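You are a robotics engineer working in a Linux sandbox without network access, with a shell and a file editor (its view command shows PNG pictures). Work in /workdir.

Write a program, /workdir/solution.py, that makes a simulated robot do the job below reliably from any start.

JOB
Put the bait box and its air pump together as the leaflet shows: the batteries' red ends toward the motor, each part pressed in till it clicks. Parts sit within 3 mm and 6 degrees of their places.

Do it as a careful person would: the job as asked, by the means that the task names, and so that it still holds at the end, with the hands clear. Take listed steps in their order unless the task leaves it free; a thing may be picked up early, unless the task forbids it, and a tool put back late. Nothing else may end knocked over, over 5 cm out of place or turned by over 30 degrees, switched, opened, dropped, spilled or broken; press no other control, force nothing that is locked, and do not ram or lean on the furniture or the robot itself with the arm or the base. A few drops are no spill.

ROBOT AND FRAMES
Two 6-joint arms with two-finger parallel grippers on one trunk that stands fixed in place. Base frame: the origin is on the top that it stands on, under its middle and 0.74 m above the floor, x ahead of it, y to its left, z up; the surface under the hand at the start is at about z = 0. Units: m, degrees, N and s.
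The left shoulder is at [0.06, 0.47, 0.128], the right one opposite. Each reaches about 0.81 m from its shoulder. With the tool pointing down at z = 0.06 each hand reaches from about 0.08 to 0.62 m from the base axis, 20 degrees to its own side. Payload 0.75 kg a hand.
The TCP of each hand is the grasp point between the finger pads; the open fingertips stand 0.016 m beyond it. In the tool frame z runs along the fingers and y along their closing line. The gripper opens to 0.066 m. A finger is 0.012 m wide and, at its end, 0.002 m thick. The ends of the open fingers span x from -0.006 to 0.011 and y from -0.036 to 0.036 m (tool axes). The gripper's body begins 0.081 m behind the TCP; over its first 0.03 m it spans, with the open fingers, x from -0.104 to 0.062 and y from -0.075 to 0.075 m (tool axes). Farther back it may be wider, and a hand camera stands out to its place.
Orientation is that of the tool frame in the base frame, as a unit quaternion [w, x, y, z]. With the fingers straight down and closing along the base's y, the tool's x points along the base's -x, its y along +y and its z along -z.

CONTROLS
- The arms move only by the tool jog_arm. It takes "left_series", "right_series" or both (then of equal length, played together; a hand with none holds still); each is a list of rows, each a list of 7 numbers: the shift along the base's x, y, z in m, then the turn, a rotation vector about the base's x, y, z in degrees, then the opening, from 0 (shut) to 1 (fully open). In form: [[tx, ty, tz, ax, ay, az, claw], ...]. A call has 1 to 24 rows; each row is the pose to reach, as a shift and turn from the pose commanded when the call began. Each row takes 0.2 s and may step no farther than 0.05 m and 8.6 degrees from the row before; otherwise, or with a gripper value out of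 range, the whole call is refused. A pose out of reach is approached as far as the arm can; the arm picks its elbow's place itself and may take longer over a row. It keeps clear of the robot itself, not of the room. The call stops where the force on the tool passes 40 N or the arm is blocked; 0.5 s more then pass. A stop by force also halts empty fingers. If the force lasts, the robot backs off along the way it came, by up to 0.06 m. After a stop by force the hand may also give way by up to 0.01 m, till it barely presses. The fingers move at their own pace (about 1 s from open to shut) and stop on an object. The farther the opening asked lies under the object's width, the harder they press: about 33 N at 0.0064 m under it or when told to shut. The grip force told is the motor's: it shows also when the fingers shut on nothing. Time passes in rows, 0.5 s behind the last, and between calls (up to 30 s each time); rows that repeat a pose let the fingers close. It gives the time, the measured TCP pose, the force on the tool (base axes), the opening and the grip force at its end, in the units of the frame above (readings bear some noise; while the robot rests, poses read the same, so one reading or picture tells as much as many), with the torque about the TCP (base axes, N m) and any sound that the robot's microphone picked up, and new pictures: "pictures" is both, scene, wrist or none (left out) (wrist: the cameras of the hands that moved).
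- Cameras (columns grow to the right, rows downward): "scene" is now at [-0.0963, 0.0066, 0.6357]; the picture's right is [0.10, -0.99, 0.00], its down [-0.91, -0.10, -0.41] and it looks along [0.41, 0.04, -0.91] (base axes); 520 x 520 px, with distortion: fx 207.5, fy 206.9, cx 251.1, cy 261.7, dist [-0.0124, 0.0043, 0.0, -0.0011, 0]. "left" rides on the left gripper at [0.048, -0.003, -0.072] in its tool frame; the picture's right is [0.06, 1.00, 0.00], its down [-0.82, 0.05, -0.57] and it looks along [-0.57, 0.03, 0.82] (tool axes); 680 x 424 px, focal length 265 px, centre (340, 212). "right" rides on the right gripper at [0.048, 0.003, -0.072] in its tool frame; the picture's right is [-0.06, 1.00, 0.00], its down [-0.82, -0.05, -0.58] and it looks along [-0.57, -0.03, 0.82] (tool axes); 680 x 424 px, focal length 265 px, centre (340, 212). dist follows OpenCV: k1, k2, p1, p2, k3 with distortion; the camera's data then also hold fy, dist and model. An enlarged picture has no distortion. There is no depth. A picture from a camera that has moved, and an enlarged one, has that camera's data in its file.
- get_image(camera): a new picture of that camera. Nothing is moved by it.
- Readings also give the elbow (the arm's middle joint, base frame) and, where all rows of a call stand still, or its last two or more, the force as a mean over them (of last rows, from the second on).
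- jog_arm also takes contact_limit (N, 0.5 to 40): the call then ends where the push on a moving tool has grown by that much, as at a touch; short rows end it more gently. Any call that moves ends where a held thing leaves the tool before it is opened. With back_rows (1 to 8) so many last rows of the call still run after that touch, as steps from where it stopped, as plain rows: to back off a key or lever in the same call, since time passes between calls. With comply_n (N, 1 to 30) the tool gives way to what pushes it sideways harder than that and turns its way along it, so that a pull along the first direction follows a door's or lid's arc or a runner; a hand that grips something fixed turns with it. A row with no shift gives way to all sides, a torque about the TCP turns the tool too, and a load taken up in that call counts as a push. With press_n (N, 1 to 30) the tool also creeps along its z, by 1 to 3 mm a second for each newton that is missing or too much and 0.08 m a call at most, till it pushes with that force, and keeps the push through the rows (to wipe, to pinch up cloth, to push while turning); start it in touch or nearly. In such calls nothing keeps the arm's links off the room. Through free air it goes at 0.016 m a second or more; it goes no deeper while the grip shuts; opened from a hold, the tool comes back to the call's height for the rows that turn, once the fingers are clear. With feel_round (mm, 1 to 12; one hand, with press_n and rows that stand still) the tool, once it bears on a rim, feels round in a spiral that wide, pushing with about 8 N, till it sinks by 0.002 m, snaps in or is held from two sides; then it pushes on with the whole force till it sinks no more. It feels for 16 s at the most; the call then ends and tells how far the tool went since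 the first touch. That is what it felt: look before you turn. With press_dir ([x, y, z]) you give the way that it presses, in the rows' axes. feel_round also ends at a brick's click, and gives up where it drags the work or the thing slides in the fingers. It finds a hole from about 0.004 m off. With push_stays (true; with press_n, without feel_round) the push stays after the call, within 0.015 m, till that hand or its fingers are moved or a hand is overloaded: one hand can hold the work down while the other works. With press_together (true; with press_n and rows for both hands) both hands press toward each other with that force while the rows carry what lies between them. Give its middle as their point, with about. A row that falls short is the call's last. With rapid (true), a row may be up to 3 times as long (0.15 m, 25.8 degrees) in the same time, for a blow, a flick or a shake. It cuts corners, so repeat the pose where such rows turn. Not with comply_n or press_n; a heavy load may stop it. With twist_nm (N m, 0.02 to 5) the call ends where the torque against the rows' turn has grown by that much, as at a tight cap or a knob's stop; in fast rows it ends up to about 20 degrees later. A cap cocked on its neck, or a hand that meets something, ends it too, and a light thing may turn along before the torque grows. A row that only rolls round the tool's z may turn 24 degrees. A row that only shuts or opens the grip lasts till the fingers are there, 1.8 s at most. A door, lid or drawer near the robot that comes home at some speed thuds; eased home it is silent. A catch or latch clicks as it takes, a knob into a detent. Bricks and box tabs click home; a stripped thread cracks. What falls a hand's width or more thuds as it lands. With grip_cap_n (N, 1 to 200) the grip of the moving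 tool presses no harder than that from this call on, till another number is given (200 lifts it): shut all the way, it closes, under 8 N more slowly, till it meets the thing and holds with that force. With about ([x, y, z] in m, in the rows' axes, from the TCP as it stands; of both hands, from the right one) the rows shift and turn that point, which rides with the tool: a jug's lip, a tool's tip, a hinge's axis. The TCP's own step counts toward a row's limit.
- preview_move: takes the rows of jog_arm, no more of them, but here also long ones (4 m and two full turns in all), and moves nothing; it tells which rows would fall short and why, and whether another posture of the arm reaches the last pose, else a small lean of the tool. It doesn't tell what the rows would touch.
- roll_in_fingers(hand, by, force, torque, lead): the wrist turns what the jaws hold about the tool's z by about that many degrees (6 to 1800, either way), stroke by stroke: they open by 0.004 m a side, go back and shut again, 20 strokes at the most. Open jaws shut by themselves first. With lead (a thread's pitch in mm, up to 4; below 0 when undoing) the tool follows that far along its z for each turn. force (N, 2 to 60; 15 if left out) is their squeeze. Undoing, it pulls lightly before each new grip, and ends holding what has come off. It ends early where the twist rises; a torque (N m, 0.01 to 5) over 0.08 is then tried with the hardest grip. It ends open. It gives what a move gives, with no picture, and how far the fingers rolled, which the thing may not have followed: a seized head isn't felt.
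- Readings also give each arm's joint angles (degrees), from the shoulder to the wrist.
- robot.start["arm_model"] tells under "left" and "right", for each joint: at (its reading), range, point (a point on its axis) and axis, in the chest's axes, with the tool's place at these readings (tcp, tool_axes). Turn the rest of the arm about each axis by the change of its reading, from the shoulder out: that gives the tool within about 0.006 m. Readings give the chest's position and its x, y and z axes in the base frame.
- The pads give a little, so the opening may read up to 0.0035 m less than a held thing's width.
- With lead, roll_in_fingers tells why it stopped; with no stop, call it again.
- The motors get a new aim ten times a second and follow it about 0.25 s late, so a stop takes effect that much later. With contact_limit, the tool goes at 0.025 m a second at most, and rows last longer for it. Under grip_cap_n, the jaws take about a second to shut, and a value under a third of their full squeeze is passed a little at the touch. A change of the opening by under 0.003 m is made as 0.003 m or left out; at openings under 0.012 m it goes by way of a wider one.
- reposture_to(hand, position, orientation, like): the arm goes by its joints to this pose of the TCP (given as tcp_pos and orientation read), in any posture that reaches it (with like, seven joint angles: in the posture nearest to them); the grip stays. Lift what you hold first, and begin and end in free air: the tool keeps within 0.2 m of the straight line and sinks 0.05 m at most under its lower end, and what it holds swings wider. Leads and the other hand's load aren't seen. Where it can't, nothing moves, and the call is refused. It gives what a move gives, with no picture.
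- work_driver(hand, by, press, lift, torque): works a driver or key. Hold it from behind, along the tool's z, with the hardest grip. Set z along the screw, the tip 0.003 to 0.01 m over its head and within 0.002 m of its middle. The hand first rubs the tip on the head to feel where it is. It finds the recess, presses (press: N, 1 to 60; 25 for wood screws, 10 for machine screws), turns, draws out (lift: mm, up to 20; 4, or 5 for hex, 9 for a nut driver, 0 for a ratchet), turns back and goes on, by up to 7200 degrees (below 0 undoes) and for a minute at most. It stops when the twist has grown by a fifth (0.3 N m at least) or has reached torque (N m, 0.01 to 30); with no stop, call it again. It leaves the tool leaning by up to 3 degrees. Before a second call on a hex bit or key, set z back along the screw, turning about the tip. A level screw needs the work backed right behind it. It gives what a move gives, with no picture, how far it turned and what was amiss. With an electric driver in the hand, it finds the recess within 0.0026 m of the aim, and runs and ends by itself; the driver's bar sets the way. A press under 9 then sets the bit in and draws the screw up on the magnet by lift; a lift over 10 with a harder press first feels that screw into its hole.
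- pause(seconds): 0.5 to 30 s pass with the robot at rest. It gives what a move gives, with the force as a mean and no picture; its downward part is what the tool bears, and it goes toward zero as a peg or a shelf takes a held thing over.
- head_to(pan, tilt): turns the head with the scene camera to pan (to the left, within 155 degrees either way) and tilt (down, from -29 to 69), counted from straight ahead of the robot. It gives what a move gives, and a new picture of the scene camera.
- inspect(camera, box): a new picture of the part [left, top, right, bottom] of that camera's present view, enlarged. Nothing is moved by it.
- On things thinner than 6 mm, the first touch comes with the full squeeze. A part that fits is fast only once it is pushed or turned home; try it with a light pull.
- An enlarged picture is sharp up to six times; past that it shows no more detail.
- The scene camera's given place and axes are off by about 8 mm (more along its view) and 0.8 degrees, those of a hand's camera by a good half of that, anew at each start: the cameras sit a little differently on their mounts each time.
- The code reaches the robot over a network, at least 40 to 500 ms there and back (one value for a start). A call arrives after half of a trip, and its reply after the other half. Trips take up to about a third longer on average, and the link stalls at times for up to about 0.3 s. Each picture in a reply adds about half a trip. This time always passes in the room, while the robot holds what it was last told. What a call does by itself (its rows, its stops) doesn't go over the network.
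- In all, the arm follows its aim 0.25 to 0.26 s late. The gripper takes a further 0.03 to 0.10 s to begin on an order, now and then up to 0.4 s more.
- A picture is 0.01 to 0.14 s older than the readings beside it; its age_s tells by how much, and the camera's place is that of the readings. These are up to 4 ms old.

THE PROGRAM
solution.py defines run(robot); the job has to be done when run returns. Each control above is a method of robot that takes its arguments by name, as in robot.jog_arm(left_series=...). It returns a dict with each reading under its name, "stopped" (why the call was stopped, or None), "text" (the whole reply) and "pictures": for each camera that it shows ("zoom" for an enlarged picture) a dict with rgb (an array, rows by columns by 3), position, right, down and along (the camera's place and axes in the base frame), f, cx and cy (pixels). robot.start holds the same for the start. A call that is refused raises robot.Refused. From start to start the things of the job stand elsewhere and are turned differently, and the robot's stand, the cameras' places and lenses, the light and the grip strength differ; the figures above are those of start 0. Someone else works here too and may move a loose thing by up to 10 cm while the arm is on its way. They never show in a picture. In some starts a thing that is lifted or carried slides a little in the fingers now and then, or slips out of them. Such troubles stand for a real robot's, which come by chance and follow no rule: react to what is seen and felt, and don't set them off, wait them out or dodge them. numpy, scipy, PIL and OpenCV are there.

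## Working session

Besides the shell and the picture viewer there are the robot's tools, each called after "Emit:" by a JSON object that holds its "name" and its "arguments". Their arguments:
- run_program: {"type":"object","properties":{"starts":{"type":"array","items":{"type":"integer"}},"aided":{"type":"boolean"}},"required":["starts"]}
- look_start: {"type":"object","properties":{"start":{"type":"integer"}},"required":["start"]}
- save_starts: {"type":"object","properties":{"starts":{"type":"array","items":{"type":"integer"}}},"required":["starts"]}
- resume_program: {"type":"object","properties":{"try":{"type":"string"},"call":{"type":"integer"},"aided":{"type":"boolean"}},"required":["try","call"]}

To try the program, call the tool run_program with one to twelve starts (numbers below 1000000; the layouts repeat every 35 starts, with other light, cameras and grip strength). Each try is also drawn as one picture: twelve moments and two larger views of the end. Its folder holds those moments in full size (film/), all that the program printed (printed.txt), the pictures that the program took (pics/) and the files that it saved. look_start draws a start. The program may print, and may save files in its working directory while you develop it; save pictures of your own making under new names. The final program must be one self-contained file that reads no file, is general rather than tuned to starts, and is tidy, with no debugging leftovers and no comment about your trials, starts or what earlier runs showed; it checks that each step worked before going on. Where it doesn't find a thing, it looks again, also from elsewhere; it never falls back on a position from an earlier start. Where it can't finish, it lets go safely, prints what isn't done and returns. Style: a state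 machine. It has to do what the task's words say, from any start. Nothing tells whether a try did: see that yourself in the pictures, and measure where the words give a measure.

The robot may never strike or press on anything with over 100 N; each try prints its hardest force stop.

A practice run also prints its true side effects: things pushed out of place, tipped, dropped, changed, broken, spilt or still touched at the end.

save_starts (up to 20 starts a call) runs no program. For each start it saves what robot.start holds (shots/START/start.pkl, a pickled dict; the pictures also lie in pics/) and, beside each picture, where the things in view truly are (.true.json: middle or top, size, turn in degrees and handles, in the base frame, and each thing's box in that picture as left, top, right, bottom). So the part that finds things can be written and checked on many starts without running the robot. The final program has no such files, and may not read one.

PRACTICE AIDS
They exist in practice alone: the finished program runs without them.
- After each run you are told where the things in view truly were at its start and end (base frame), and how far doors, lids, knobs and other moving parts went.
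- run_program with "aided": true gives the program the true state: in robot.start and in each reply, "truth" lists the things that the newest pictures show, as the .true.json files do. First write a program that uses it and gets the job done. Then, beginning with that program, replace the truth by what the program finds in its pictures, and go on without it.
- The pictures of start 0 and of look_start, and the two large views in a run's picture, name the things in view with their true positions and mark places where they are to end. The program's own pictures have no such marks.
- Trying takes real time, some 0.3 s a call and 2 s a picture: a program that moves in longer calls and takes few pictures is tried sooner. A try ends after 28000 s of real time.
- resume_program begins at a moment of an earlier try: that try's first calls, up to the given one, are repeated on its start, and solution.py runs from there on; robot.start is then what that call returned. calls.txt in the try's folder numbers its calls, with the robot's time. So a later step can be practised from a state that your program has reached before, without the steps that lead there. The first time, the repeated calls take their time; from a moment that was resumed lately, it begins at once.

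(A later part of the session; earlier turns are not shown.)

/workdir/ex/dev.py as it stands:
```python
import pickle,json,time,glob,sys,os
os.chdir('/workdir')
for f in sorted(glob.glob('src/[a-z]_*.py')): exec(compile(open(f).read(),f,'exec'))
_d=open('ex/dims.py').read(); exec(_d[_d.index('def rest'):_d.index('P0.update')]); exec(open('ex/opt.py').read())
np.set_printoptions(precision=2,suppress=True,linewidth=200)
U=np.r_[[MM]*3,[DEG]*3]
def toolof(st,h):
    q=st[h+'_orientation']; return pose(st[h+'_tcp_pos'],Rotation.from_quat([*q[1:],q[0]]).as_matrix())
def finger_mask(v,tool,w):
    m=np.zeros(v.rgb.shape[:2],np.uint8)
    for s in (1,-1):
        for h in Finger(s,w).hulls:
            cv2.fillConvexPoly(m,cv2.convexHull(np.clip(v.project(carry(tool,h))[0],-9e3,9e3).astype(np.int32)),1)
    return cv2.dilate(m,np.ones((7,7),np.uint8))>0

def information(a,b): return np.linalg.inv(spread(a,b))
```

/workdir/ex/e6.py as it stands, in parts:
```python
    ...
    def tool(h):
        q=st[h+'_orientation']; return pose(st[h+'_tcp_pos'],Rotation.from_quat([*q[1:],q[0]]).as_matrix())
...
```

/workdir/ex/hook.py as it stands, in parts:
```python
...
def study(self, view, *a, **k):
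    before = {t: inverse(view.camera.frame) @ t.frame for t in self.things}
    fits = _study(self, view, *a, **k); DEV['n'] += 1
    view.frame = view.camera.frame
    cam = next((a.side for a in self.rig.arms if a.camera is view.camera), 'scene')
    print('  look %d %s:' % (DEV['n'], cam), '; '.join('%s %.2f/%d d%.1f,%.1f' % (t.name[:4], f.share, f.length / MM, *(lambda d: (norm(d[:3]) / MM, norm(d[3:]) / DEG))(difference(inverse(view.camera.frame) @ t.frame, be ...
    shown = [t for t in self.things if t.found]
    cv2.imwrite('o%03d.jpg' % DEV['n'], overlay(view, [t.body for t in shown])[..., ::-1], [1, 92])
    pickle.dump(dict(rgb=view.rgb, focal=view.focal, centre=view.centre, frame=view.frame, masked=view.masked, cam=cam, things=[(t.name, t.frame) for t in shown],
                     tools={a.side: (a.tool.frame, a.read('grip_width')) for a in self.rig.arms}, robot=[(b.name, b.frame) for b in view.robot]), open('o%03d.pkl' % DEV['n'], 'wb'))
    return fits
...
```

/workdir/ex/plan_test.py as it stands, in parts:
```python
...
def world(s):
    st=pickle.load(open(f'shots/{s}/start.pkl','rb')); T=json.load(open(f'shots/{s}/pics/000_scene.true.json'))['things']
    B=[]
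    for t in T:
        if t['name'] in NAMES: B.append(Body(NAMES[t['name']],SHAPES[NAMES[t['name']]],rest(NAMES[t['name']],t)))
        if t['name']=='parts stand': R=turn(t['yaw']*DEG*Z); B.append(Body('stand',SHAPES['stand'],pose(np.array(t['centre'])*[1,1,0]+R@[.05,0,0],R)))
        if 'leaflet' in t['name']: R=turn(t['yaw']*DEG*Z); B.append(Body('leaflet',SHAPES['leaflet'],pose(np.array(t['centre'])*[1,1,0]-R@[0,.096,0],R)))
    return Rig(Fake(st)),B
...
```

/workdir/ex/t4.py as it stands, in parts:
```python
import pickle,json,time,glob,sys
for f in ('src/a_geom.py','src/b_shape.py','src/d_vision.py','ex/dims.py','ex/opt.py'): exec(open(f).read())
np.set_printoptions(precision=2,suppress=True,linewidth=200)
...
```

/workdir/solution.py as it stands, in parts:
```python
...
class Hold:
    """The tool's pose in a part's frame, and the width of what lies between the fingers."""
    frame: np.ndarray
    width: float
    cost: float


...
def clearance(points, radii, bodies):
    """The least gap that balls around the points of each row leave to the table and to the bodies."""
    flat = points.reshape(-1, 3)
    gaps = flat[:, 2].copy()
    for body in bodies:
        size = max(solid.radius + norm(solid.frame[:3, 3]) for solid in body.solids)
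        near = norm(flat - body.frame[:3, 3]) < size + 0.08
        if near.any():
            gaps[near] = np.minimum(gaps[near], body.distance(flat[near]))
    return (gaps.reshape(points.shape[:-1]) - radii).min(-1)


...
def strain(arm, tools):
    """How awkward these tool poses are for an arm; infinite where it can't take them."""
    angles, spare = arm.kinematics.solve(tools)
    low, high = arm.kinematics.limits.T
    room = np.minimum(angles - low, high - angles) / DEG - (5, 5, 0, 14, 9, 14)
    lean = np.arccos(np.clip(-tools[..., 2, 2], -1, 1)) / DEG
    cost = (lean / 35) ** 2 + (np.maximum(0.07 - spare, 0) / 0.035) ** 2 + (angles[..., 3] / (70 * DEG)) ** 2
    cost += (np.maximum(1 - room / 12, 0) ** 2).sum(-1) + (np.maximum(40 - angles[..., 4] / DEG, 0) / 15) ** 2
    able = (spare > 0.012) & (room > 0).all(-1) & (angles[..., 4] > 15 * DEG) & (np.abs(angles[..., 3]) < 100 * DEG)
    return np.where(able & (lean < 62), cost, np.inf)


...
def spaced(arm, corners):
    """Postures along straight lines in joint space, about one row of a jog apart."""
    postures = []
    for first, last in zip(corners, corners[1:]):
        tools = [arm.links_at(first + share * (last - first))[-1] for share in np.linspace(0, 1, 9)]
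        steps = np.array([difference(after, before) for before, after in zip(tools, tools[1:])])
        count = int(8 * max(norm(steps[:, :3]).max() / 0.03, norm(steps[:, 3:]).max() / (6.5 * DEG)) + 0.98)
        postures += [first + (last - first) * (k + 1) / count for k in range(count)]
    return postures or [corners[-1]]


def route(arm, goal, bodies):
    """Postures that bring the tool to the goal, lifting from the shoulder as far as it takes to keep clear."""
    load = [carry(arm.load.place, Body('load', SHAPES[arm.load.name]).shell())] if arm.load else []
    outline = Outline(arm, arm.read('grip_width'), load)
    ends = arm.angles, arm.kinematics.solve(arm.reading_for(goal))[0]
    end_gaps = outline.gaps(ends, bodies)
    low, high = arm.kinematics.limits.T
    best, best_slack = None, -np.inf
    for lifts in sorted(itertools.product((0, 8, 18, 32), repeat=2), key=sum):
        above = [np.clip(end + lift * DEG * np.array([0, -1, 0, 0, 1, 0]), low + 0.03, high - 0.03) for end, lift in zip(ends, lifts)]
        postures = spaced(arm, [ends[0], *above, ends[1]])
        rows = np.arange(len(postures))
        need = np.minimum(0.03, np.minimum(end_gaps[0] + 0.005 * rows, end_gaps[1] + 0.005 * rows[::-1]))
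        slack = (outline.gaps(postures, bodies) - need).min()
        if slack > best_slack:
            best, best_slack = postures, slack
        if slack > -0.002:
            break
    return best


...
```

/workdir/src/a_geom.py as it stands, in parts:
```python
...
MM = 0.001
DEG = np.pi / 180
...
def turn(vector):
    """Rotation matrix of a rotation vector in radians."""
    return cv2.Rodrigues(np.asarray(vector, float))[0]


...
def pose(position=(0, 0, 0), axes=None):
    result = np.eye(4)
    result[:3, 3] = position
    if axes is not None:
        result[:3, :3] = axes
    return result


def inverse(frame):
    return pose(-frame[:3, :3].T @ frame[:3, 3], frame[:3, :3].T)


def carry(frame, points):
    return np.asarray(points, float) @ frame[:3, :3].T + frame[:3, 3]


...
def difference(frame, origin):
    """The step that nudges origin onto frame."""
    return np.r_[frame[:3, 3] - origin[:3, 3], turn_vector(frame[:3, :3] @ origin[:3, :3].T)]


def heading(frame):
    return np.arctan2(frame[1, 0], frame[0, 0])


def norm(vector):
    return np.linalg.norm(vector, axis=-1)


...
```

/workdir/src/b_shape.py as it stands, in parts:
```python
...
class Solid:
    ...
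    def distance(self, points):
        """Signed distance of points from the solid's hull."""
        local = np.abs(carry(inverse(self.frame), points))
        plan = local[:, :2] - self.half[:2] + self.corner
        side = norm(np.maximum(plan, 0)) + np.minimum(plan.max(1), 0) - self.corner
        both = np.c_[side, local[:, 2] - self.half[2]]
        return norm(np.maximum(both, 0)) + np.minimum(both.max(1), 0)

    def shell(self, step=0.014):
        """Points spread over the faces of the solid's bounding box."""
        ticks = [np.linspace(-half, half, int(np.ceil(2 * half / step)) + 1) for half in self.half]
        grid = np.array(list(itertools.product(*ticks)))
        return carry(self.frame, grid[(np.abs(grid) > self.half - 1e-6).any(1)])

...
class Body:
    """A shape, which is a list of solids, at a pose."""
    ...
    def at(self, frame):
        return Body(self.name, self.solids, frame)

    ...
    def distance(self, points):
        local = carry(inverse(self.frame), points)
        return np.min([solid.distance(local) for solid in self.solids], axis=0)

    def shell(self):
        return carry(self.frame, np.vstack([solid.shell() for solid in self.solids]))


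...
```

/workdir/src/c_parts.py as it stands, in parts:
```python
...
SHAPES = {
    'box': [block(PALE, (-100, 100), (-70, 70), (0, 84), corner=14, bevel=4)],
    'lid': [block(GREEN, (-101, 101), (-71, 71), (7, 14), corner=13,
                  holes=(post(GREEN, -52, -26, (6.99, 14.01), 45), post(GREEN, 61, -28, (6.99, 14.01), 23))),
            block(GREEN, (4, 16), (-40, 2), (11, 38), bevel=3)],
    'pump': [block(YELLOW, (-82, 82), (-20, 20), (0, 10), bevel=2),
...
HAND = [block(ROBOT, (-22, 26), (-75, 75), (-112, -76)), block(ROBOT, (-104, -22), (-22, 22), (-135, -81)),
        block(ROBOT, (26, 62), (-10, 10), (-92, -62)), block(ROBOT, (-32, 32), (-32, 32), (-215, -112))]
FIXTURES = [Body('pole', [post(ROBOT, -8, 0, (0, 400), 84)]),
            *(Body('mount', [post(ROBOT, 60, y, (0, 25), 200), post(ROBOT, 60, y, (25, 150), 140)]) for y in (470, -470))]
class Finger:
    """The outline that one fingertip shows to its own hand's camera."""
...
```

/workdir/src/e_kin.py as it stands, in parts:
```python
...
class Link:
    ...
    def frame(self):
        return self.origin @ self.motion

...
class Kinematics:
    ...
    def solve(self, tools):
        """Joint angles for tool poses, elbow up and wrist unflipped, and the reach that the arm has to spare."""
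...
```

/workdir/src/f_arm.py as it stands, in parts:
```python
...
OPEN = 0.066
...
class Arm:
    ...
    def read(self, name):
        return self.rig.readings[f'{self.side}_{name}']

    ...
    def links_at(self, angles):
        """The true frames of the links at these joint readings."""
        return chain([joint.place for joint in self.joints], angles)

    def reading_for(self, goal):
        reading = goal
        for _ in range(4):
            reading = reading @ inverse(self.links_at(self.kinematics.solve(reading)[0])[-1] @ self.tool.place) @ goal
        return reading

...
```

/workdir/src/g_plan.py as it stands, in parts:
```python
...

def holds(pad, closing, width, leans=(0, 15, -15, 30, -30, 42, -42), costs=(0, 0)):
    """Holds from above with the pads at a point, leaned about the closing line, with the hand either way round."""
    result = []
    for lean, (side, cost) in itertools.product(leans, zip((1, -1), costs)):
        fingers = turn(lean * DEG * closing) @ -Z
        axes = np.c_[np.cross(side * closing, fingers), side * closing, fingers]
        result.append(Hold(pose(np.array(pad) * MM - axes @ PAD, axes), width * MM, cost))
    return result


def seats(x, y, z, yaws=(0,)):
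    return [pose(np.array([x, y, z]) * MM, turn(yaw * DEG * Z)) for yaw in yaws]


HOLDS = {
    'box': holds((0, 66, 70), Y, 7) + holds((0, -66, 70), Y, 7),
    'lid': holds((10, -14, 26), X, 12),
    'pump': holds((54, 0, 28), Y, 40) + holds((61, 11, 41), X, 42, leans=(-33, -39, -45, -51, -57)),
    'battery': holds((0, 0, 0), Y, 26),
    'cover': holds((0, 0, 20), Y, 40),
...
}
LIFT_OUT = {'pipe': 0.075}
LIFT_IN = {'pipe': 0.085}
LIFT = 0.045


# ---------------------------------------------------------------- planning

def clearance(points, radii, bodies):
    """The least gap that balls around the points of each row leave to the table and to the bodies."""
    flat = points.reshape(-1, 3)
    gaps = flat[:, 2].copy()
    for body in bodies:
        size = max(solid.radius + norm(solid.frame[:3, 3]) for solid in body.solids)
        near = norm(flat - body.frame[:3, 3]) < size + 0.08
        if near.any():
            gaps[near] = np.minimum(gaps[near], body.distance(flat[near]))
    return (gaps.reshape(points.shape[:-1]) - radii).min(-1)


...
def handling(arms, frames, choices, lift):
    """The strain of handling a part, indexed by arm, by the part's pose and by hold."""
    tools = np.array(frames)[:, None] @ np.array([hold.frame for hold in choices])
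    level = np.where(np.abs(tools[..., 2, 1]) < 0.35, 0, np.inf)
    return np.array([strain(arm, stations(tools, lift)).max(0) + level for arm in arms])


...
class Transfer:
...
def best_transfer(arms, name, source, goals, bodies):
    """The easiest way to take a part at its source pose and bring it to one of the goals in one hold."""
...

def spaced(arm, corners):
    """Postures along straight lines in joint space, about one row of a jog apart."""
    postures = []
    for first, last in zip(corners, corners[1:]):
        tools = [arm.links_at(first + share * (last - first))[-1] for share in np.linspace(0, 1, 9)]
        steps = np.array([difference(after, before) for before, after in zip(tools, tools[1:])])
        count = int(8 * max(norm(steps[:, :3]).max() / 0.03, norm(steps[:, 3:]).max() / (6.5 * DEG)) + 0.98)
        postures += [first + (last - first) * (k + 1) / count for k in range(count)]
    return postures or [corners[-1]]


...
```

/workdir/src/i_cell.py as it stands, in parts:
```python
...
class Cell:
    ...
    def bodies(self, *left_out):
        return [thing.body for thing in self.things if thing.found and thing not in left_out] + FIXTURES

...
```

View /workdir/v/a.png

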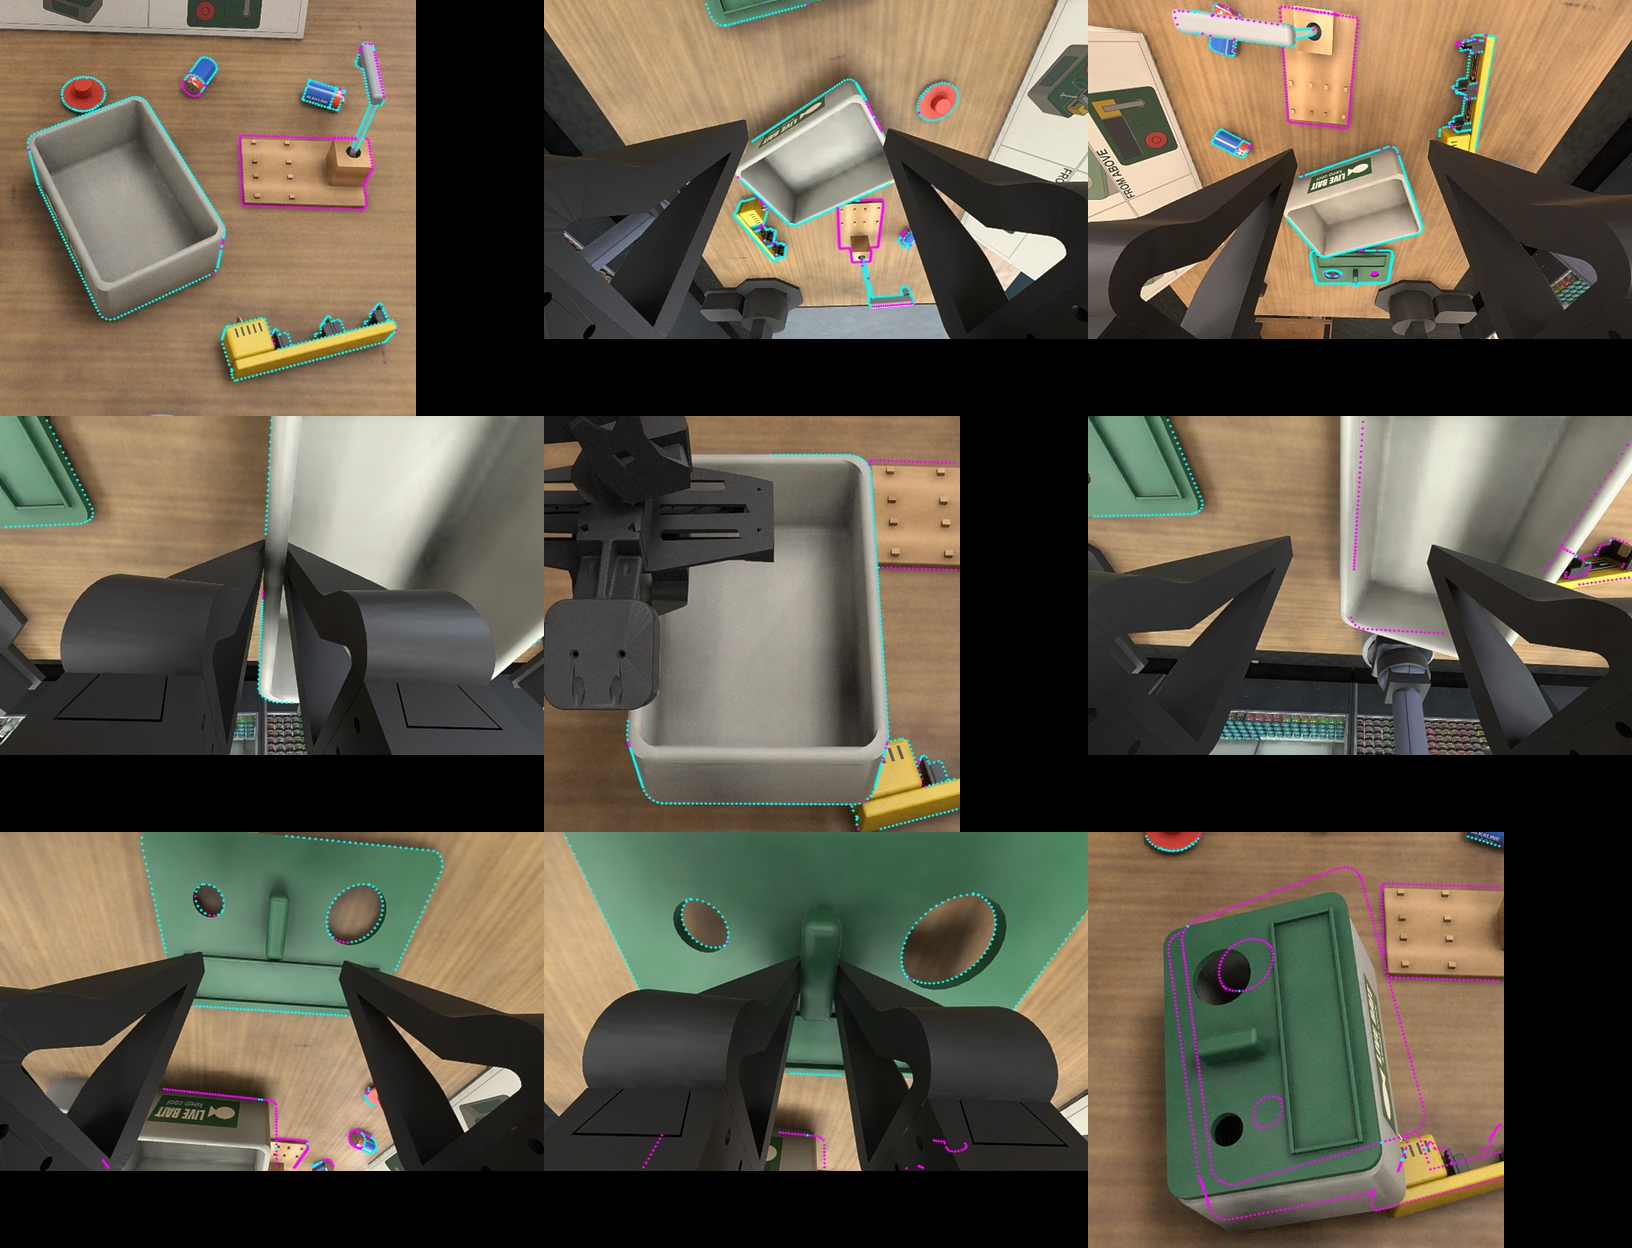

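```bash
cd /workdir && python3 - <<'EOF'
s=open('src/g_plan.py').read()
s=s.replace("""    'pump': holds((54, 0, 28), Y, 40) + holds((61, 11, 41), X, 42, leans=(-33, -39, -45, -51, -57)),
""","""    'pump': holds((54, 0, 28), Y, 40) + holds((61, 11, 41), X, 42, (-33, -39, -45, -51, -57))
            + holds((48, 8, 22), Z, 44, (0, 20, -20), towards=-Y),
""")
s=s.replace("leans=(0, 15, -15, 30, -30, 42, -42), costs=(0, 0)):","leans=(0, 15, -15, 30, -30, 42, -42), costs=(0, 0), towards=-Z):")
s=s.replace("turn(lean * DEG * closing) @ -Z","turn(lean * DEG * closing) @ towards")
s=s.replace('''LIFT_OUT = {''','''SEATS = {
    'lid': ('box', [seats(0, 0, 78, (0, 180))]),
    'pump': ('lid', [seats(0, 38, 14)]),
    'battery': ('pump', [seats(5.6, 0, 23), seats(-49.6, 0, 23)]),
    'cover': ('pump', [seats(-22, 0, 10, (0, 180))]),
    'pipe': ('lid', [seats(61, -28, -57)]),
    'plug': ('lid', [seats(-52, -26, 6, range(0, 360, 30))]),
}
RESTS = {'pump': [pose(), pose(0.02 * Z, turn(90 * DEG * X))], 'battery': [pose(0.013 * Z)], 'pipe': []}
LIFT_OUT = {''')
s=s.replace('''def spaced(arm''','''def free_places(name, bodies, xs, ys, yaws):
    """Resting poses of a part on a grid that leave a gap to all bodies, and those gaps."""
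    frames = [pose((x, y, 0), turn(yaw * DEG * Z)) @ rest
              for x, y, yaw, rest in itertools.product(xs, ys, yaws, RESTS.get(name, [pose()]))]
    if not frames:
        return np.zeros((0, 4, 4)), np.zeros(0)
    shell = Body(name, SHAPES[name]).shell(0.03)
    gaps = clearance(np.array([carry(frame, shell) for frame in frames]), 0, bodies, table=False)
    return np.array(frames)[gaps > 0.015], gaps[gaps > 0.015]


def squeeze(gaps):
    return (np.maximum(0.06 - gaps, 0) / 0.025) ** 2


def best_relay(arms, name, source, goals, bodies):
    """The first of two transfers by way of the table; its cost covers both."""
    places, gaps = free_places(name, bodies, np.arange(0.12, 0.46, 0.05), np.arange(-0.33, 0.34, 0.055), range(0, 360, 30))
    best = Transfer(np.inf)
    if len(places):
        there = handling(arms, places, HOLDS[name], LIFT)
        legs = [(there + handling(arms, frames, HOLDS[name], LIFT).min(1, keepdims=True)).min((0, 2))
                for frames in ([source], goals)]
        costs = legs[0] + legs[1] + squeeze(gaps)
        for tried, k in enumerate(np.argsort(costs)[:60]):
            if costs[k] >= best.cost or (tried > 10 and best.arm):
                break
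            first = best_transfer(arms, name, source, [places[k]], bodies)
            if first.arm:
                first.cost += best_transfer(arms, name, places[k], goals, bodies).cost + squeeze(gaps[k]) + RELAY
                best = min(best, first, key=lambda transfer: transfer.cost)
    return best


def outlook(arms, lids, sources):
    """For each pose that the lid might end in, the strain of bringing the parts from their sources."""
    total = np.zeros(len(lids))
    for name, source in sources:
        parent, choices = SEATS[name]
        on_lid = {'box': inverse(choices[0][0]), 'lid': pose(), 'pump': SEATS['pump'][1][0][0]}[parent]
        take = handling(arms, [source], HOLDS[name], LIFT_OUT.get(name, LIFT))
        put = np.min([handling(arms, lids @ on_lid @ seat, HOLDS[name], LIFT_IN.get(name, LIFT))
                      for seat in choices[0][:1 if name == 'lid' else 2]], 0)
        relay = put.min((0, 2)) + RELAY + 2 if RESTS.get(name, True) else 99
        total += np.minimum(np.minimum((take + put).min((0, 2)), relay), 50)
    return total


def spaced(arm''')
s=s.replace("LIFT = 0.045\n","LIFT = 0.045\nRELAY = 2.0\n")
s=s.replace('''def clearance(points, radii, bodies):''','''def clearance(points, radii, bodies, table=True):''')
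s=s.replace("gaps = flat[:, 2].copy()","gaps = flat[:, 2].copy() if table else np.full(len(flat), 0.08)")
open('src/g_plan.py','w').write(s)
s=open('src/b_shape.py').read()
s=s.replace("def shell(self, step=0.014):","def shell(self, step):")
s=s.replace("""    def shell(self):
        return carry(self.frame, np.vstack([solid.shell() for solid in self.solids]))""","""    def shell(self, step=0.014):
        return carry(self.frame, np.vstack([solid.shell(step) for solid in self.solids]))""")
open('src/b_shape.py','w').write(s)
EOF
cat >> src/g_plan.py <<'EOF'


def best_site(arms, box, sources, bodies):
    """Where the box should stand for the work: a transfer, which has no arm if it can stay, and the lid's seat."""
    places, gaps = free_places('box', bodies, np.arange(0.15, 0.33, 0.025), np.arange(-0.15, 0.11, 0.025), range(0, 180, 15))
    places = np.concatenate([[box], places])
    costs = np.r_[0, squeeze(gaps) + 3 + 4 * norm(places[1:, :3, 3] - box[:3, 3])]
    lid_seats = SEATS['lid'][1][0]
    costs = np.array([costs + outlook(arms, places @ seat, sources) for seat in lid_seats])
    for side, k in zip(*np.unravel_index(np.argsort(costs, axis=None), costs.shape)):
        if k == 0:
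            return Transfer(costs[side, k], goal=box), lid_seats[side]
        transfer = best_transfer(arms, 'box', box, [places[k], places[k] @ pose(axes=turn(np.pi * Z))], bodies)
        if transfer.cost < 4:
            return transfer, inverse(transfer.goal) @ places[k] @ lid_seats[side]
EOF
cat > ex/plan_test2.py <<'EOF'
__name__='x'; exec(open('/workdir/ex/plan_test.py').read())
for s in range(int(sys.argv[1]),25,2):
    rig,B=world(s); box=[b for b in B if b.name=='box'][0]; t0=time.time()
    W=[b for b in B if b is not box]
    tr,seat=best_site(rig.arms,box.frame,[(b.name,b.frame) for b in B if b.name in SEATS],W+FIXTURES); t1=time.time()-t0
    W.append(box.at(tr.goal)); F={'box':tr.goal}; lid=tr.goal@seat
    row=['%s'%(tr.arm.side[0] if tr.arm else '-'),'(%.2f,%.2f,%4d)'%(*lid[:2,3],heading(lid)/DEG)]
    for name,(par,choices) in SEATS.items():
        for b,ss in zip([b for b in B if b.name==name],choices):
            goals=[lid] if name=='lid' else [F[par]@x for x in ss]
            W.remove(b); r=best_transfer(rig.arms,name,b.frame,goals,W+FIXTURES); tag=r.arm.side[0] if r.arm else '-'
            if r.cost>RELAY+3:
                r2=best_relay(rig.arms,name,b.frame,goals,W+FIXTURES)
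                if r2.cost<r.cost: r=r2; tag='R'
            W.append(b.at(goals[0])); F[name]=goals[0]; row.append('%s %s%4.1f'%(name[:3],tag,r.cost))
    print('%2d'%s,' '.join(row),'%.1f %.1f'%(t1,time.time()-t0),flush=True)
EOF
export OMP_NUM_THREADS=1; (python3 ex/plan_test2.py 0 > /tmp/a & python3 ex/plan_test2.py 1 > /tmp/b; wait); sort -n /tmp/a /tmp/b
```

```text
 0 - (0.19,0.01,-178) lid l 0.0 pum r 4.7 bat l 3.4 bat r 1.4 cov l 1.4 pip r 1.3 plu r 1.2 1.2 2.1
 1 - (0.27,0.05, -11) lid l 0.2 pum l 4.5 bat - inf bat R 6.2 cov l 0.0 pip r 3.5 plu l 0.8 1.1 10.1
 2 l (0.20,0.02, 165) lid l 0.0 pum r 6.3 bat R 5.8 bat r 2.7 cov l 0.5 pip r 1.0 plu l 0.6 1.6 10.2
 3 l (0.15,0.10,-150) lid l 0.0 pum r 4.1 bat - inf bat R 5.6 cov l 0.0 pip r 3.4 plu l 0.8 0.9 16.3
 4 l (0.20,0.02,-105) lid l 0.0 pum R 6.1 bat r 2.3 bat r 2.9 cov l 0.0 pip r 0.4 plu l 1.2 1.5 4.7
 5 l (0.27,-0.00,-105) lid l 0.5 pum R 6.6 bat r 2.2 bat r 3.4 cov l 0.5 pip r 0.7 plu l 0.6 1.6 7.5
 6 l (0.20,0.05, -30) lid l 0.0 pum l 5.3 bat l 2.4 bat l 2.1 cov l 0.0 pip r 1.7 plu l 0.6 1.5 7.5
 7 - (0.29,-0.01, -88) lid l 1.2 pum R 6.6 bat l 4.6 bat - inf cov l 0.4 pip r 0.8 plu r 2.4 1.1 9.3
 8 - (0.22,-0.06, -36) lid l 2.2 pum R 9.0 bat r 2.5 bat r 2.2 cov l 0.4 pip r 0.5 plu l 1.2 1.8 7.8
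 9 - (0.21,0.05, 163) lid l 0.4 pum R 7.4 bat r 2.1 bat r 3.5 cov l 0.5 pip r 1.7 plu l 0.6 1.4 7.6
10 - (0.17,-0.00, -86) lid l 0.3 pum R 5.8 bat r 1.8 bat r 3.9 cov l 0.1 pip r 1.6 plu l 0.6 1.3 7.0
11 l (0.22,0.07,-135) lid l 0.0 pum r 3.8 bat r 2.3 bat r 5.0 cov l 0.0 pip r 1.7 plu l 0.6 1.0 4.3
12 r (0.15,-0.03,-120) lid l 0.7 pum r 3.9 bat r 1.4 bat - inf cov l 0.5 pip r 0.4 plu r 1.2 0.9 15.7
13 - (0.19,0.00,   0) lid l 0.5 pum R10.3 bat r 3.5 bat - inf cov l 2.6 pip r 1.7 plu l 1.1 0.9 18.4
14 l (0.20,0.05,-150) lid l 0.0 pum r 4.0 bat r 3.2 bat l 2.2 cov l 0.1 pip r 1.1 plu l 0.6 1.2 4.6
15 - (0.30,0.00, -90) lid l 0.9 pum R 6.1 bat r 2.4 bat l 2.3 cov l 0.4 pip r 1.0 plu r 1.6 1.0 5.3
16 r (0.32,-0.00, -90) lid l 1.4 pum - inf bat r 2.5 bat r 4.6 cov l 0.6 pip r 1.3 plu l 0.8 0.7 3.8
17 - (0.18,-0.01, -86) lid l 0.6 pum R 9.9 bat r 1.6 bat R 5.9 cov l 0.3 pip r 0.1 plu l 0.6 1.0 7.7
18 - (0.32,0.01, -99) lid l 0.5 pum R 6.0 bat - inf bat l 2.1 cov l 0.6 pip r 1.8 plu l 0.6 1.1 9.7
19 l (0.22,-0.03,-120) lid l 0.4 pum r 4.4 bat r 1.4 bat r 2.5 cov l 1.0 pip r 0.5 plu l 0.6 1.4 4.2
20 - (0.25,0.00,-178) lid l 0.2 pum r 5.2 bat - inf bat r 2.1 cov l 2.6 pip r 0.7 plu l 1.2 0.9 12.9
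21 l (0.30,-0.00,-105) lid l 0.5 pum - inf bat r 2.3 bat r 3.8 cov l 0.8 pip r 1.4 plu l 1.2 1.3 11.6
22 l (0.17,0.05,-165) lid l 0.0 pum r 4.6 bat r 3.1 bat r 3.9 cov l 0.1 pip r 0.8 plu l 0.6 0.9 4.2
23 - (0.23,-0.07, -15) lid l 1.8 pum R 9.0 bat r 0.8 bat r 1.4 cov l 0.6 pip r 0.6 plu l 1.5 1.7 6.1
24 - (0.27,0.04,-152) lid l 0.0 pum R 5.9 bat R 7.6 bat - inf cov l 1.6 pip r 1.8 plu l 0.9 1.3 10.9
```

```bash
cd /workdir && cat > src/g_plan.py <<'EOF'


# ---------------------------------------------------------------- holds and seats, in mm

PAD = np.array([3, 0, 8]) * MM
STAND_OFF = pose(-0.07 * Z)
LEANS = (0, 15, -15, 30, -30, 42, -42)
HAND_POINTS = Body('hand', HAND).shell(0.02)


def hand_balls(opening):
    """Centres and radii of balls that cover the hand, in the tool's frame."""
    fingers = np.vstack([Finger(side, opening).shell() for side in (1, -1)])
    return np.vstack([np.c_[fingers, np.zeros(len(fingers))], np.c_[HAND_POINTS, np.full(len(HAND_POINTS), 0.006)]])


@dataclass(eq=False)
class Hold:
    """The tool's pose in a part's frame, and the width of what lies between the fingers."""
    frame: np.ndarray
    width: float

    @property
    def opening(self):
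        return min(self.width + 0.02, OPEN)


def holds(pad, closing, width, leans=LEANS, towards=-Z):
    """Holds with the pads at a point, leaned about the closing line, with the hand either way round."""
    result = []
    for lean, side in itertools.product(leans, (1, -1)):
        fingers = turn(lean * DEG * closing) @ towards
        axes = np.c_[np.cross(side * closing, fingers), side * closing, fingers]
        result.append(Hold(pose(np.array(pad) * MM - axes @ PAD, axes), width * MM))
    return result


def seats(x, y, z, yaws=(0,)):
    return np.array([pose(np.array([x, y, z]) * MM, turn(yaw * DEG * Z)) for yaw in yaws])


HOLDS = {
    'box': holds((0, 66, 70), Y, 8) + holds((0, -66, 70), Y, 8),
    'lid': holds((10, -14, 26), X, 12),
    'pump': holds((54, 0, 28), Y, 40) + holds((61, 11, 41), X, 42, (-33, -39, -45, -51, -57))
            + holds((48, 8, 22), Z, 44, (0, 20, -20), towards=-Y),
    'battery': holds((0, 0, 0), Y, 26) + holds((0, 0, 0), X, 50),
    'cover': holds((0, 0, 20), Y, 40),
    'pipe': holds((0, 58, 132), X, 12),
    'plug': [hold for yaw in range(0, 180, 30) for hold in holds((0, 0, 22), turn(yaw * DEG * Z) @ X, 21.5, LEANS[:5])],
}
SEATS = {
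    'lid': ('box', [seats(0, 0, 78, (0, 180))]),
    'pump': ('lid', [seats(0, 38, 14)]),
    'battery': ('pump', [seats(5.6, 0, 23), seats(-49.6, 0, 23)]),
    'cover': ('pump', [seats(-22, 0, 10, (0, 180))]),
    'pipe': ('lid', [seats(61, -28, -57)]),
    'plug': ('lid', [seats(-52, -26, 6, range(0, 360, 30))]),
}
RESTS = {'pump': [pose(), pose(0.02 * Z, turn(90 * DEG * X))], 'battery': [pose(0.013 * Z)], 'pipe': []}
LIFT_OUT = {'pipe': 0.075}
LIFT_IN = {'pipe': 0.085}
LIFT = 0.045
RELAY = 2.0


# ---------------------------------------------------------------- planning

def clearance(points, radii, bodies, table=True):
    """The least gap that balls around the points of each row leave to the table and to the bodies."""
    flat = points.reshape(-1, 3)
    gaps = flat[:, 2].copy() if table else np.full(len(flat), 0.1)
    for body in bodies:
        size = max(solid.radius + norm(solid.frame[:3, 3]) for solid in body.solids)
        near = norm(flat - body.frame[:3, 3]) < size + 0.08
        if near.any():
            gaps[near] = np.minimum(gaps[near], body.distance(flat[near]))
    return (gaps.reshape(points.shape[:-1]) - radii).min(-1)


def arm_clearance(arm, tools, balls, bodies):
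    """The gap that the forearm, and balls that ride on the tool, leave at each tool pose."""
    elbows, wrists = arm.kinematics.forearm(tools)
    forearm = np.stack([elbows + share * (wrists - elbows) for share in np.linspace(0.4, 1, 5)], -2)
    points = balls[..., :3] @ np.swapaxes(tools[..., :3, :3], -1, -2) + tools[..., None, :3, 3]
    return np.minimum(clearance(points, balls[..., 3], bodies), clearance(forearm, 0.045, bodies))


def strain(arm, tools):
    """How awkward these tool poses are for an arm; infinite where it can't take them."""
    angles, spare = arm.kinematics.solve(tools)
    low, high = arm.kinematics.limits.T
    room = np.minimum(angles - low, high - angles) / DEG - (5, 5, 0, 14, 9, 14)
    lean = np.arccos(np.clip(-tools[..., 2, 2], -1, 1)) / DEG
    cost = (lean / 35) ** 2 + (np.maximum(0.07 - spare, 0) / 0.035) ** 2 + (angles[..., 3] / (70 * DEG)) ** 2
    cost += (np.maximum(1 - room / 12, 0) ** 2).sum(-1) + (np.maximum(40 - angles[..., 4] / DEG, 0) / 15) ** 2
    able = (spare > 0.012) & (room > 0).all(-1) & (angles[..., 4] > 15 * DEG) & (np.abs(angles[..., 3]) < 100 * DEG)
    return np.where(able & (lean < 62) & (np.abs(tools[..., 2, 1]) < 0.35), cost, np.inf)


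def effort(arms, name, frames, lift=LIFT, bodies=()):
    """The cost of taking or setting down a part, indexed by arm, by the part's pose and by hold.

    It covers the hand in touch, standing off and lifted, and how near it comes to any bodies given.
    """
    tools = np.array(frames)[:, None] @ np.array([hold.frame for hold in HOLDS[name]])
    stations = np.array([tools, tools @ STAND_OFF, pose(lift * Z) @ tools])
    costs = np.array([strain(arm, stations).max(0) for arm in arms])
    for arm, table in zip(arms, costs) if bodies else ():
        able = np.nonzero(np.isfinite(table))
        if len(able[0]):
            balls = np.array([hand_balls(hold.opening) for hold in HOLDS[name]])[able[1]]
            gaps = arm_clearance(arm, stations[:, able[0], able[1]], balls, bodies).min(0)
            table[able] += np.where(gaps > 0.001, (np.maximum(0.012 - gaps, 0) / 0.008) ** 2, np.inf)
    return costs


@dataclass
class Transfer:
    """One arm carries a part to a goal in one hold."""
    cost: float = np.inf
    arm: Arm = None
    hold: Hold = None
    goal: np.ndarray = None


def cheapest(arms, name, costs, goals):
    a, g, h = np.unravel_index(costs.argmin(), costs.shape)
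    return Transfer(costs[a, g, h], arms[a], HOLDS[name][h], goals[g]) if np.isfinite(costs.min()) else Transfer()


def free_places(name, bodies, xs, ys, yaws):
    """Resting poses of a part on a grid that leave a gap to all bodies, and a cost for narrow gaps."""
    frames = np.array([pose((x, y, 0), turn(yaw * DEG * Z)) @ rest
                       for x, y, yaw, rest in itertools.product(xs, ys, yaws, RESTS.get(name, [pose()]))]).reshape(-1, 4, 4)
    shell = Body(name, SHAPES[name]).shell(0.03)
    gaps = clearance(shell @ np.swapaxes(frames[:, :3, :3], 1, 2) + frames[:, None, :3, 3], 0, bodies, table=False)
    return frames[gaps > 0.015], (np.maximum(0.06 - gaps[gaps > 0.015], 0) / 0.025) ** 2


def next_transfer(arms, name, source, goals, bodies):
    """The transfer that brings a part to one of its goals or, if that is easier, to a place on the way."""
    take = effort(arms, name, [source], LIFT_OUT.get(name, LIFT), bodies)
    put = effort(arms, name, goals, LIFT_IN.get(name, LIFT), bodies)
    best = cheapest(arms, name, take + put, goals)
    if best.cost < take.min() + put.min() + RELAY + 1:
        return best
    places, tolls = free_places(name, bodies, np.arange(0.12, 0.46, 0.05), np.arange(-0.33, 0.34, 0.055), range(0, 360, 30))
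    if not len(places):
        return best
    there, finish = effort(arms, name, places), put.min(1, keepdims=True)
    remaining = (there + finish).min((0, 2)) + tolls + RELAY
    finish = np.minimum(finish, (there + remaining[:, None]).min(1, keepdims=True) + 2 * RELAY)
    costs = (there + take).min((0, 2)) + (there + finish).min((0, 2)) + tolls + RELAY
    for tried, k in enumerate(np.argsort(costs)[:80]):
        if costs[k] >= best.cost or (tried > 20 and best.arm):
            break
        stop = effort(arms, name, places[k:k + 1], LIFT, bodies)
        relay = cheapest(arms, name, take + stop + (stop + finish).min() + tolls[k] + RELAY, places[k:k + 1])
        best = min(best, relay, key=lambda transfer: transfer.cost)
    return best


def outlook(arms, lids, sources):
    """For each pose that the lid might end in, the cost of bringing the parts there from their sources."""
    total = np.zeros(len(lids))
    for name, source in sources:
        parent, choices = SEATS[name]
        on_lid = {'box': inverse(choices[0][0]), 'lid': pose(), 'pump': SEATS['pump'][1][0][0]}[parent]
        take = effort(arms, name, [source], LIFT_OUT.get(name, LIFT))
        put = np.min([effort(arms, name, lids @ on_lid @ seat, LIFT_IN.get(name, LIFT))
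                      for seat in choices[0][:1 if name == 'lid' else 2]], 0)
        by_relay = put.min((0, 2)) + RELAY + 2 if RESTS.get(name, True) else np.inf
        total += np.minimum(np.minimum((take + put).min((0, 2)), by_relay), 50)
        if name not in ('lid', 'pipe'):
            grip = carry(source, HOLDS[name][0].frame[:3, 3])
            local = np.einsum('kji,kj->ki', lids[:, :3, :3], grip - lids[:, :3, 3])
            total += (np.maximum(0.11 - SHAPES['box'][0].distance(local * (1, 1, 0)), 0) / 0.035) ** 2
    return total


def best_site(arms, box, sources, bodies):
    """Where the box should stand for the work: a transfer, which has no arm if it can stay, and the lid's seat."""
    places, tolls = free_places('box', bodies, np.arange(0.15, 0.33, 0.025), np.arange(-0.15, 0.11, 0.025), range(0, 180, 15))
    places, tolls = np.concatenate([[box], places]), np.r_[0, tolls + 3 + 4 * norm(places[:, :3, 3] - box[:3, 3])]
    lid_seats = SEATS['lid'][1][0]
    costs = np.array([tolls + outlook(arms, places @ seat, sources) for seat in lid_seats])
    take = effort(arms, 'box', [box], LIFT, bodies)
    for side, k in zip(*np.unravel_index(np.argsort(costs, axis=None), costs.shape)):
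        if k == 0:
            return Transfer(0, goal=box), lid_seats[side]
        goals = places[k] @ seats(0, 0, 0, (0, 180))
        transfer = cheapest(arms, 'box', take + effort(arms, 'box', goals, LIFT, bodies), goals)
        if transfer.cost < 5:
            return transfer, inverse(transfer.goal) @ places[k] @ lid_seats[side]


def spaced(arm, corners):
    """Postures along straight lines in joint space, about one row of a jog apart."""
    postures = []
    for first, last in zip(corners, corners[1:]):
        tools = [arm.links_at(first + share * (last - first))[-1] for share in np.linspace(0, 1, 9)]
        steps = np.array([difference(after, before) for before, after in zip(tools, tools[1:])])
        count = int(8 * max(norm(steps[:, :3]).max() / 0.03, norm(steps[:, 3:]).max() / (6.5 * DEG)) + 0.98)
        postures += [first + (last - first) * (k + 1) / count for k in range(count)]
    return postures or [corners[-1]]


def route(arm, goal, bodies):
    """Postures that bring the tool to the goal, lifting from the shoulder as far as it takes to keep clear."""
    balls = hand_balls(arm.read('grip_width'))
    if arm.load:
        balls = np.vstack([balls, np.pad(arm.load.body.at(arm.load.place).shell(), ((0, 0), (0, 1)))])
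    ends = arm.angles, arm.kinematics.solve(arm.reading_for(goal))[0]
    end_gaps = arm_clearance(arm, np.array([arm.tool.frame, goal]), balls, bodies)
    low, high = arm.kinematics.limits.T
    best, best_slack = None, -np.inf
    for lifts in sorted(itertools.product((0, 8, 18, 32), repeat=2), key=sum):
        above = [np.clip(end + lift * DEG * np.array([0, -1, 0, 0, 1, 0]), low + 0.03, high - 0.03) for end, lift in zip(ends, lifts)]
        postures = spaced(arm, [ends[0], *above, ends[1]])
        rows = np.arange(len(postures))
        need = np.minimum(0.03, np.minimum(end_gaps[0] + 0.005 * rows, end_gaps[1] + 0.005 * rows[::-1]))
        slack = (arm_clearance(arm, np.array([arm.links_at(angles)[-1] for angles in postures]), balls, bodies) - need).min()
        if slack > best_slack:
            best, best_slack = postures, slack
        if slack > -0.002:
            break
    return best
EOF
cat >> src/e_kin.py <<'EOF'

    def forearm(self, tools):
        """Where the elbow and the wrist are at these tool poses."""
        swing, upper = np.moveaxis(self.solve(tools)[0][..., :2], -1, 0)
        way = np.stack([np.sin(upper) * np.cos(swing), np.sin(upper) * np.sin(swing), np.cos(upper)], -1)
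        return self.shoulder + self.upper * way, tools[..., :3, 3] - self.hand * tools[..., :3, 2]
EOF
cat > ex/plan_test2.py <<'EOF'
__name__='x'; exec(open('/workdir/ex/plan_test.py').read())
for s in range(int(sys.argv[1]),25,2):
    rig,B=world(s); box=[b for b in B if b.name=='box'][0]; t0=time.time()
    W=[b for b in B if b is not box]
    tr,seat=best_site(rig.arms,box.frame,[(b.name,b.frame) for b in B if b.name in SEATS],W+FIXTURES); t1=time.time()-t0
    W.append(box.at(tr.goal)); F={'box':tr.goal}; lid=tr.goal@seat
    row=['%s'%(tr.arm.side[0] if tr.arm else '-'),'(%.2f,%.2f,%4d)'%(*lid[:2,3],heading(lid)/DEG)]
    for name,(par,choices) in SEATS.items():
        for b,ss in zip([b for b in B if b.name==name],choices):
            goals=[lid] if name=='lid' else [F[par]@x for x in ss]
            W.remove(b); src=b.frame; tag=''
            for i in range(4):
                r=next_transfer(rig.arms,name,src,goals,W+FIXTURES); tag+=r.arm.side[0] if r.arm else '-'
                if i==0: c=r.cost
                if not r.arm or any(r.goal is g for g in goals): break
                src=r.goal
            W.append(b.at(goals[0])); F[name]=goals[0]; row.append('%s %-3s%4.1f'%(name[:3],tag,c))
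    print('%2d'%s,' '.join(row),'%.1f %.1f'%(t1,time.time()-t0),flush=True)
EOF
export OMP_NUM_THREADS=1; (python3 ex/plan_test2.py 0 > /tmp/a & python3 ex/plan_test2.py 1 > /tmp/b; wait); sort -n /tmp/a /tmp/b
```

```text
 0 - (0.19,0.01,-178) lid l   0.0 pum r   4.7 bat l   3.3 bat r   1.4 cov l   1.4 pip r   1.3 plu r   1.2 1.3 8.1
 1 l (0.27,0.05, 180) lid l   0.1 pum r   5.8 bat r   3.3 bat r   3.6 cov l   0.7 pip r   1.9 plu l   0.8 1.4 8.3
 2 - (0.26,0.04,-123) lid l   0.0 pum r   4.4 bat r   4.3 bat l   5.4 cov l   0.4 pip r   1.6 plu l   0.6 1.6 12.2
 3 l (0.15,0.10,-165) lid l   0.0 pum r   4.8 bat l   4.5 bat rl  5.5 cov l   0.0 pip -   inf plu l   0.8 1.0 13.4
 4 l (0.20,0.02,-105) lid l   0.0 pum rr  6.1 bat r   2.3 bat r   2.9 cov l   0.0 pip r   0.4 plu l   1.2 1.8 10.2
 5 r (0.25,-0.00,-120) lid l   0.5 pum r   4.7 bat r   2.1 bat r   2.5 cov l   0.7 pip r   0.2 plu l   0.6 1.4 8.3
 6 - (0.34,0.02, -95) lid l   0.7 pum rr  6.5 bat l   3.4 bat l   2.1 cov l   0.6 pip r   2.2 plu l   0.6 1.4 7.3
 7 l (0.27,0.05, -60) lid l   0.1 pum rl  7.0 bat ll  6.0 bat ll  5.9 cov l   0.0 pip r   2.0 plu r   2.4 1.1 12.3
 8 - (0.22,-0.06, -36) lid l   2.2 pum rl  8.2 bat r   2.5 bat r   2.2 cov l   0.4 pip r   0.5 plu l   1.2 1.9 11.1
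 9 - (0.21,0.05, 163) lid l   0.4 pum rr  7.4 bat r   2.1 bat r   3.5 cov l   0.5 pip r   1.7 plu l   0.6 1.2 10.4
10 - (0.17,-0.00, -86) lid l   0.3 pum rr  5.8 bat r   1.8 bat r   3.9 cov l   0.1 pip r   1.6 plu l   0.6 1.2 9.0
11 - (0.20,0.11, -18) lid l   0.0 pum rl  6.4 bat l   2.1 bat rl  5.1 cov l   0.0 pip r   3.7 plu l   0.6 1.0 11.7
12 - (0.22,0.02,  -7) lid l   0.3 pum rl  6.7 bat rl  7.4 bat rl  8.2 cov l   0.0 pip r   1.8 plu r   1.1 0.7 16.8
13 l (0.15,0.02,-105) lid l   0.0 pum rr  5.7 bat r   2.0 bat l   1.5 cov l   1.7 pip r   0.8 plu l   0.6 1.0 9.5
14 l (0.17,0.05,-150) lid l   0.0 pum r   4.0 bat r   2.8 bat l   2.2 cov l   0.0 pip r   0.9 plu l   0.6 1.4 8.0
15 - (0.30,0.00, -90) lid l   0.9 pum rr  6.1 bat r   2.4 bat l   2.3 cov l   0.4 pip r   1.0 plu r   1.6 1.1 7.3
16 r (0.32,-0.00, -90) lid l   1.4 pum rrr12.0 bat r   2.5 bat r   4.6 cov l   0.6 pip r   1.3 plu l   0.8 0.7 7.7
17 - (0.18,-0.01, -86) lid l   0.6 pum rrr 9.9 bat r   1.6 bat r   5.5 cov l   0.3 pip r   0.1 plu l   0.6 1.0 12.2
18 - (0.32,0.01, -99) lid l   0.5 pum rr  6.0 bat -   inf bat l   2.1 cov l   0.6 pip r   1.8 plu l   0.6 0.9 6.2
19 l (0.20,-0.00,-135) lid l   0.0 pum r   4.5 bat r   1.4 bat r   2.5 cov l   0.7 pip r   0.5 plu l   0.6 1.1 6.7
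20 - (0.25,0.00,-178) lid l   0.2 pum r   5.2 bat -   inf bat r   2.1 cov l   2.6 pip r   0.7 plu l   1.2 0.8 6.5
21 l (0.30,-0.00, -90) lid l   0.9 pum rrr12.2 bat r   2.3 bat r   3.9 cov l   0.4 pip r   1.4 plu l   1.2 1.3 9.3
22 l (0.15,0.10,-135) lid l   0.0 pum r   4.1 bat l   2.5 bat l   3.6 cov l   0.0 pip r   1.7 plu l   0.6 1.1 7.1
23 - (0.23,-0.07, -15) lid l   1.8 pum rl  8.2 bat r   0.8 bat r   1.4 cov l   0.6 pip r   0.6 plu l   1.5 1.5 9.9
24 - (0.27,0.04,-152) lid l   0.0 pum rr  5.9 bat rr  6.7 bat rr  8.2 cov l   1.6 pip r   1.8 plu l   0.9 1.3 13.6
```

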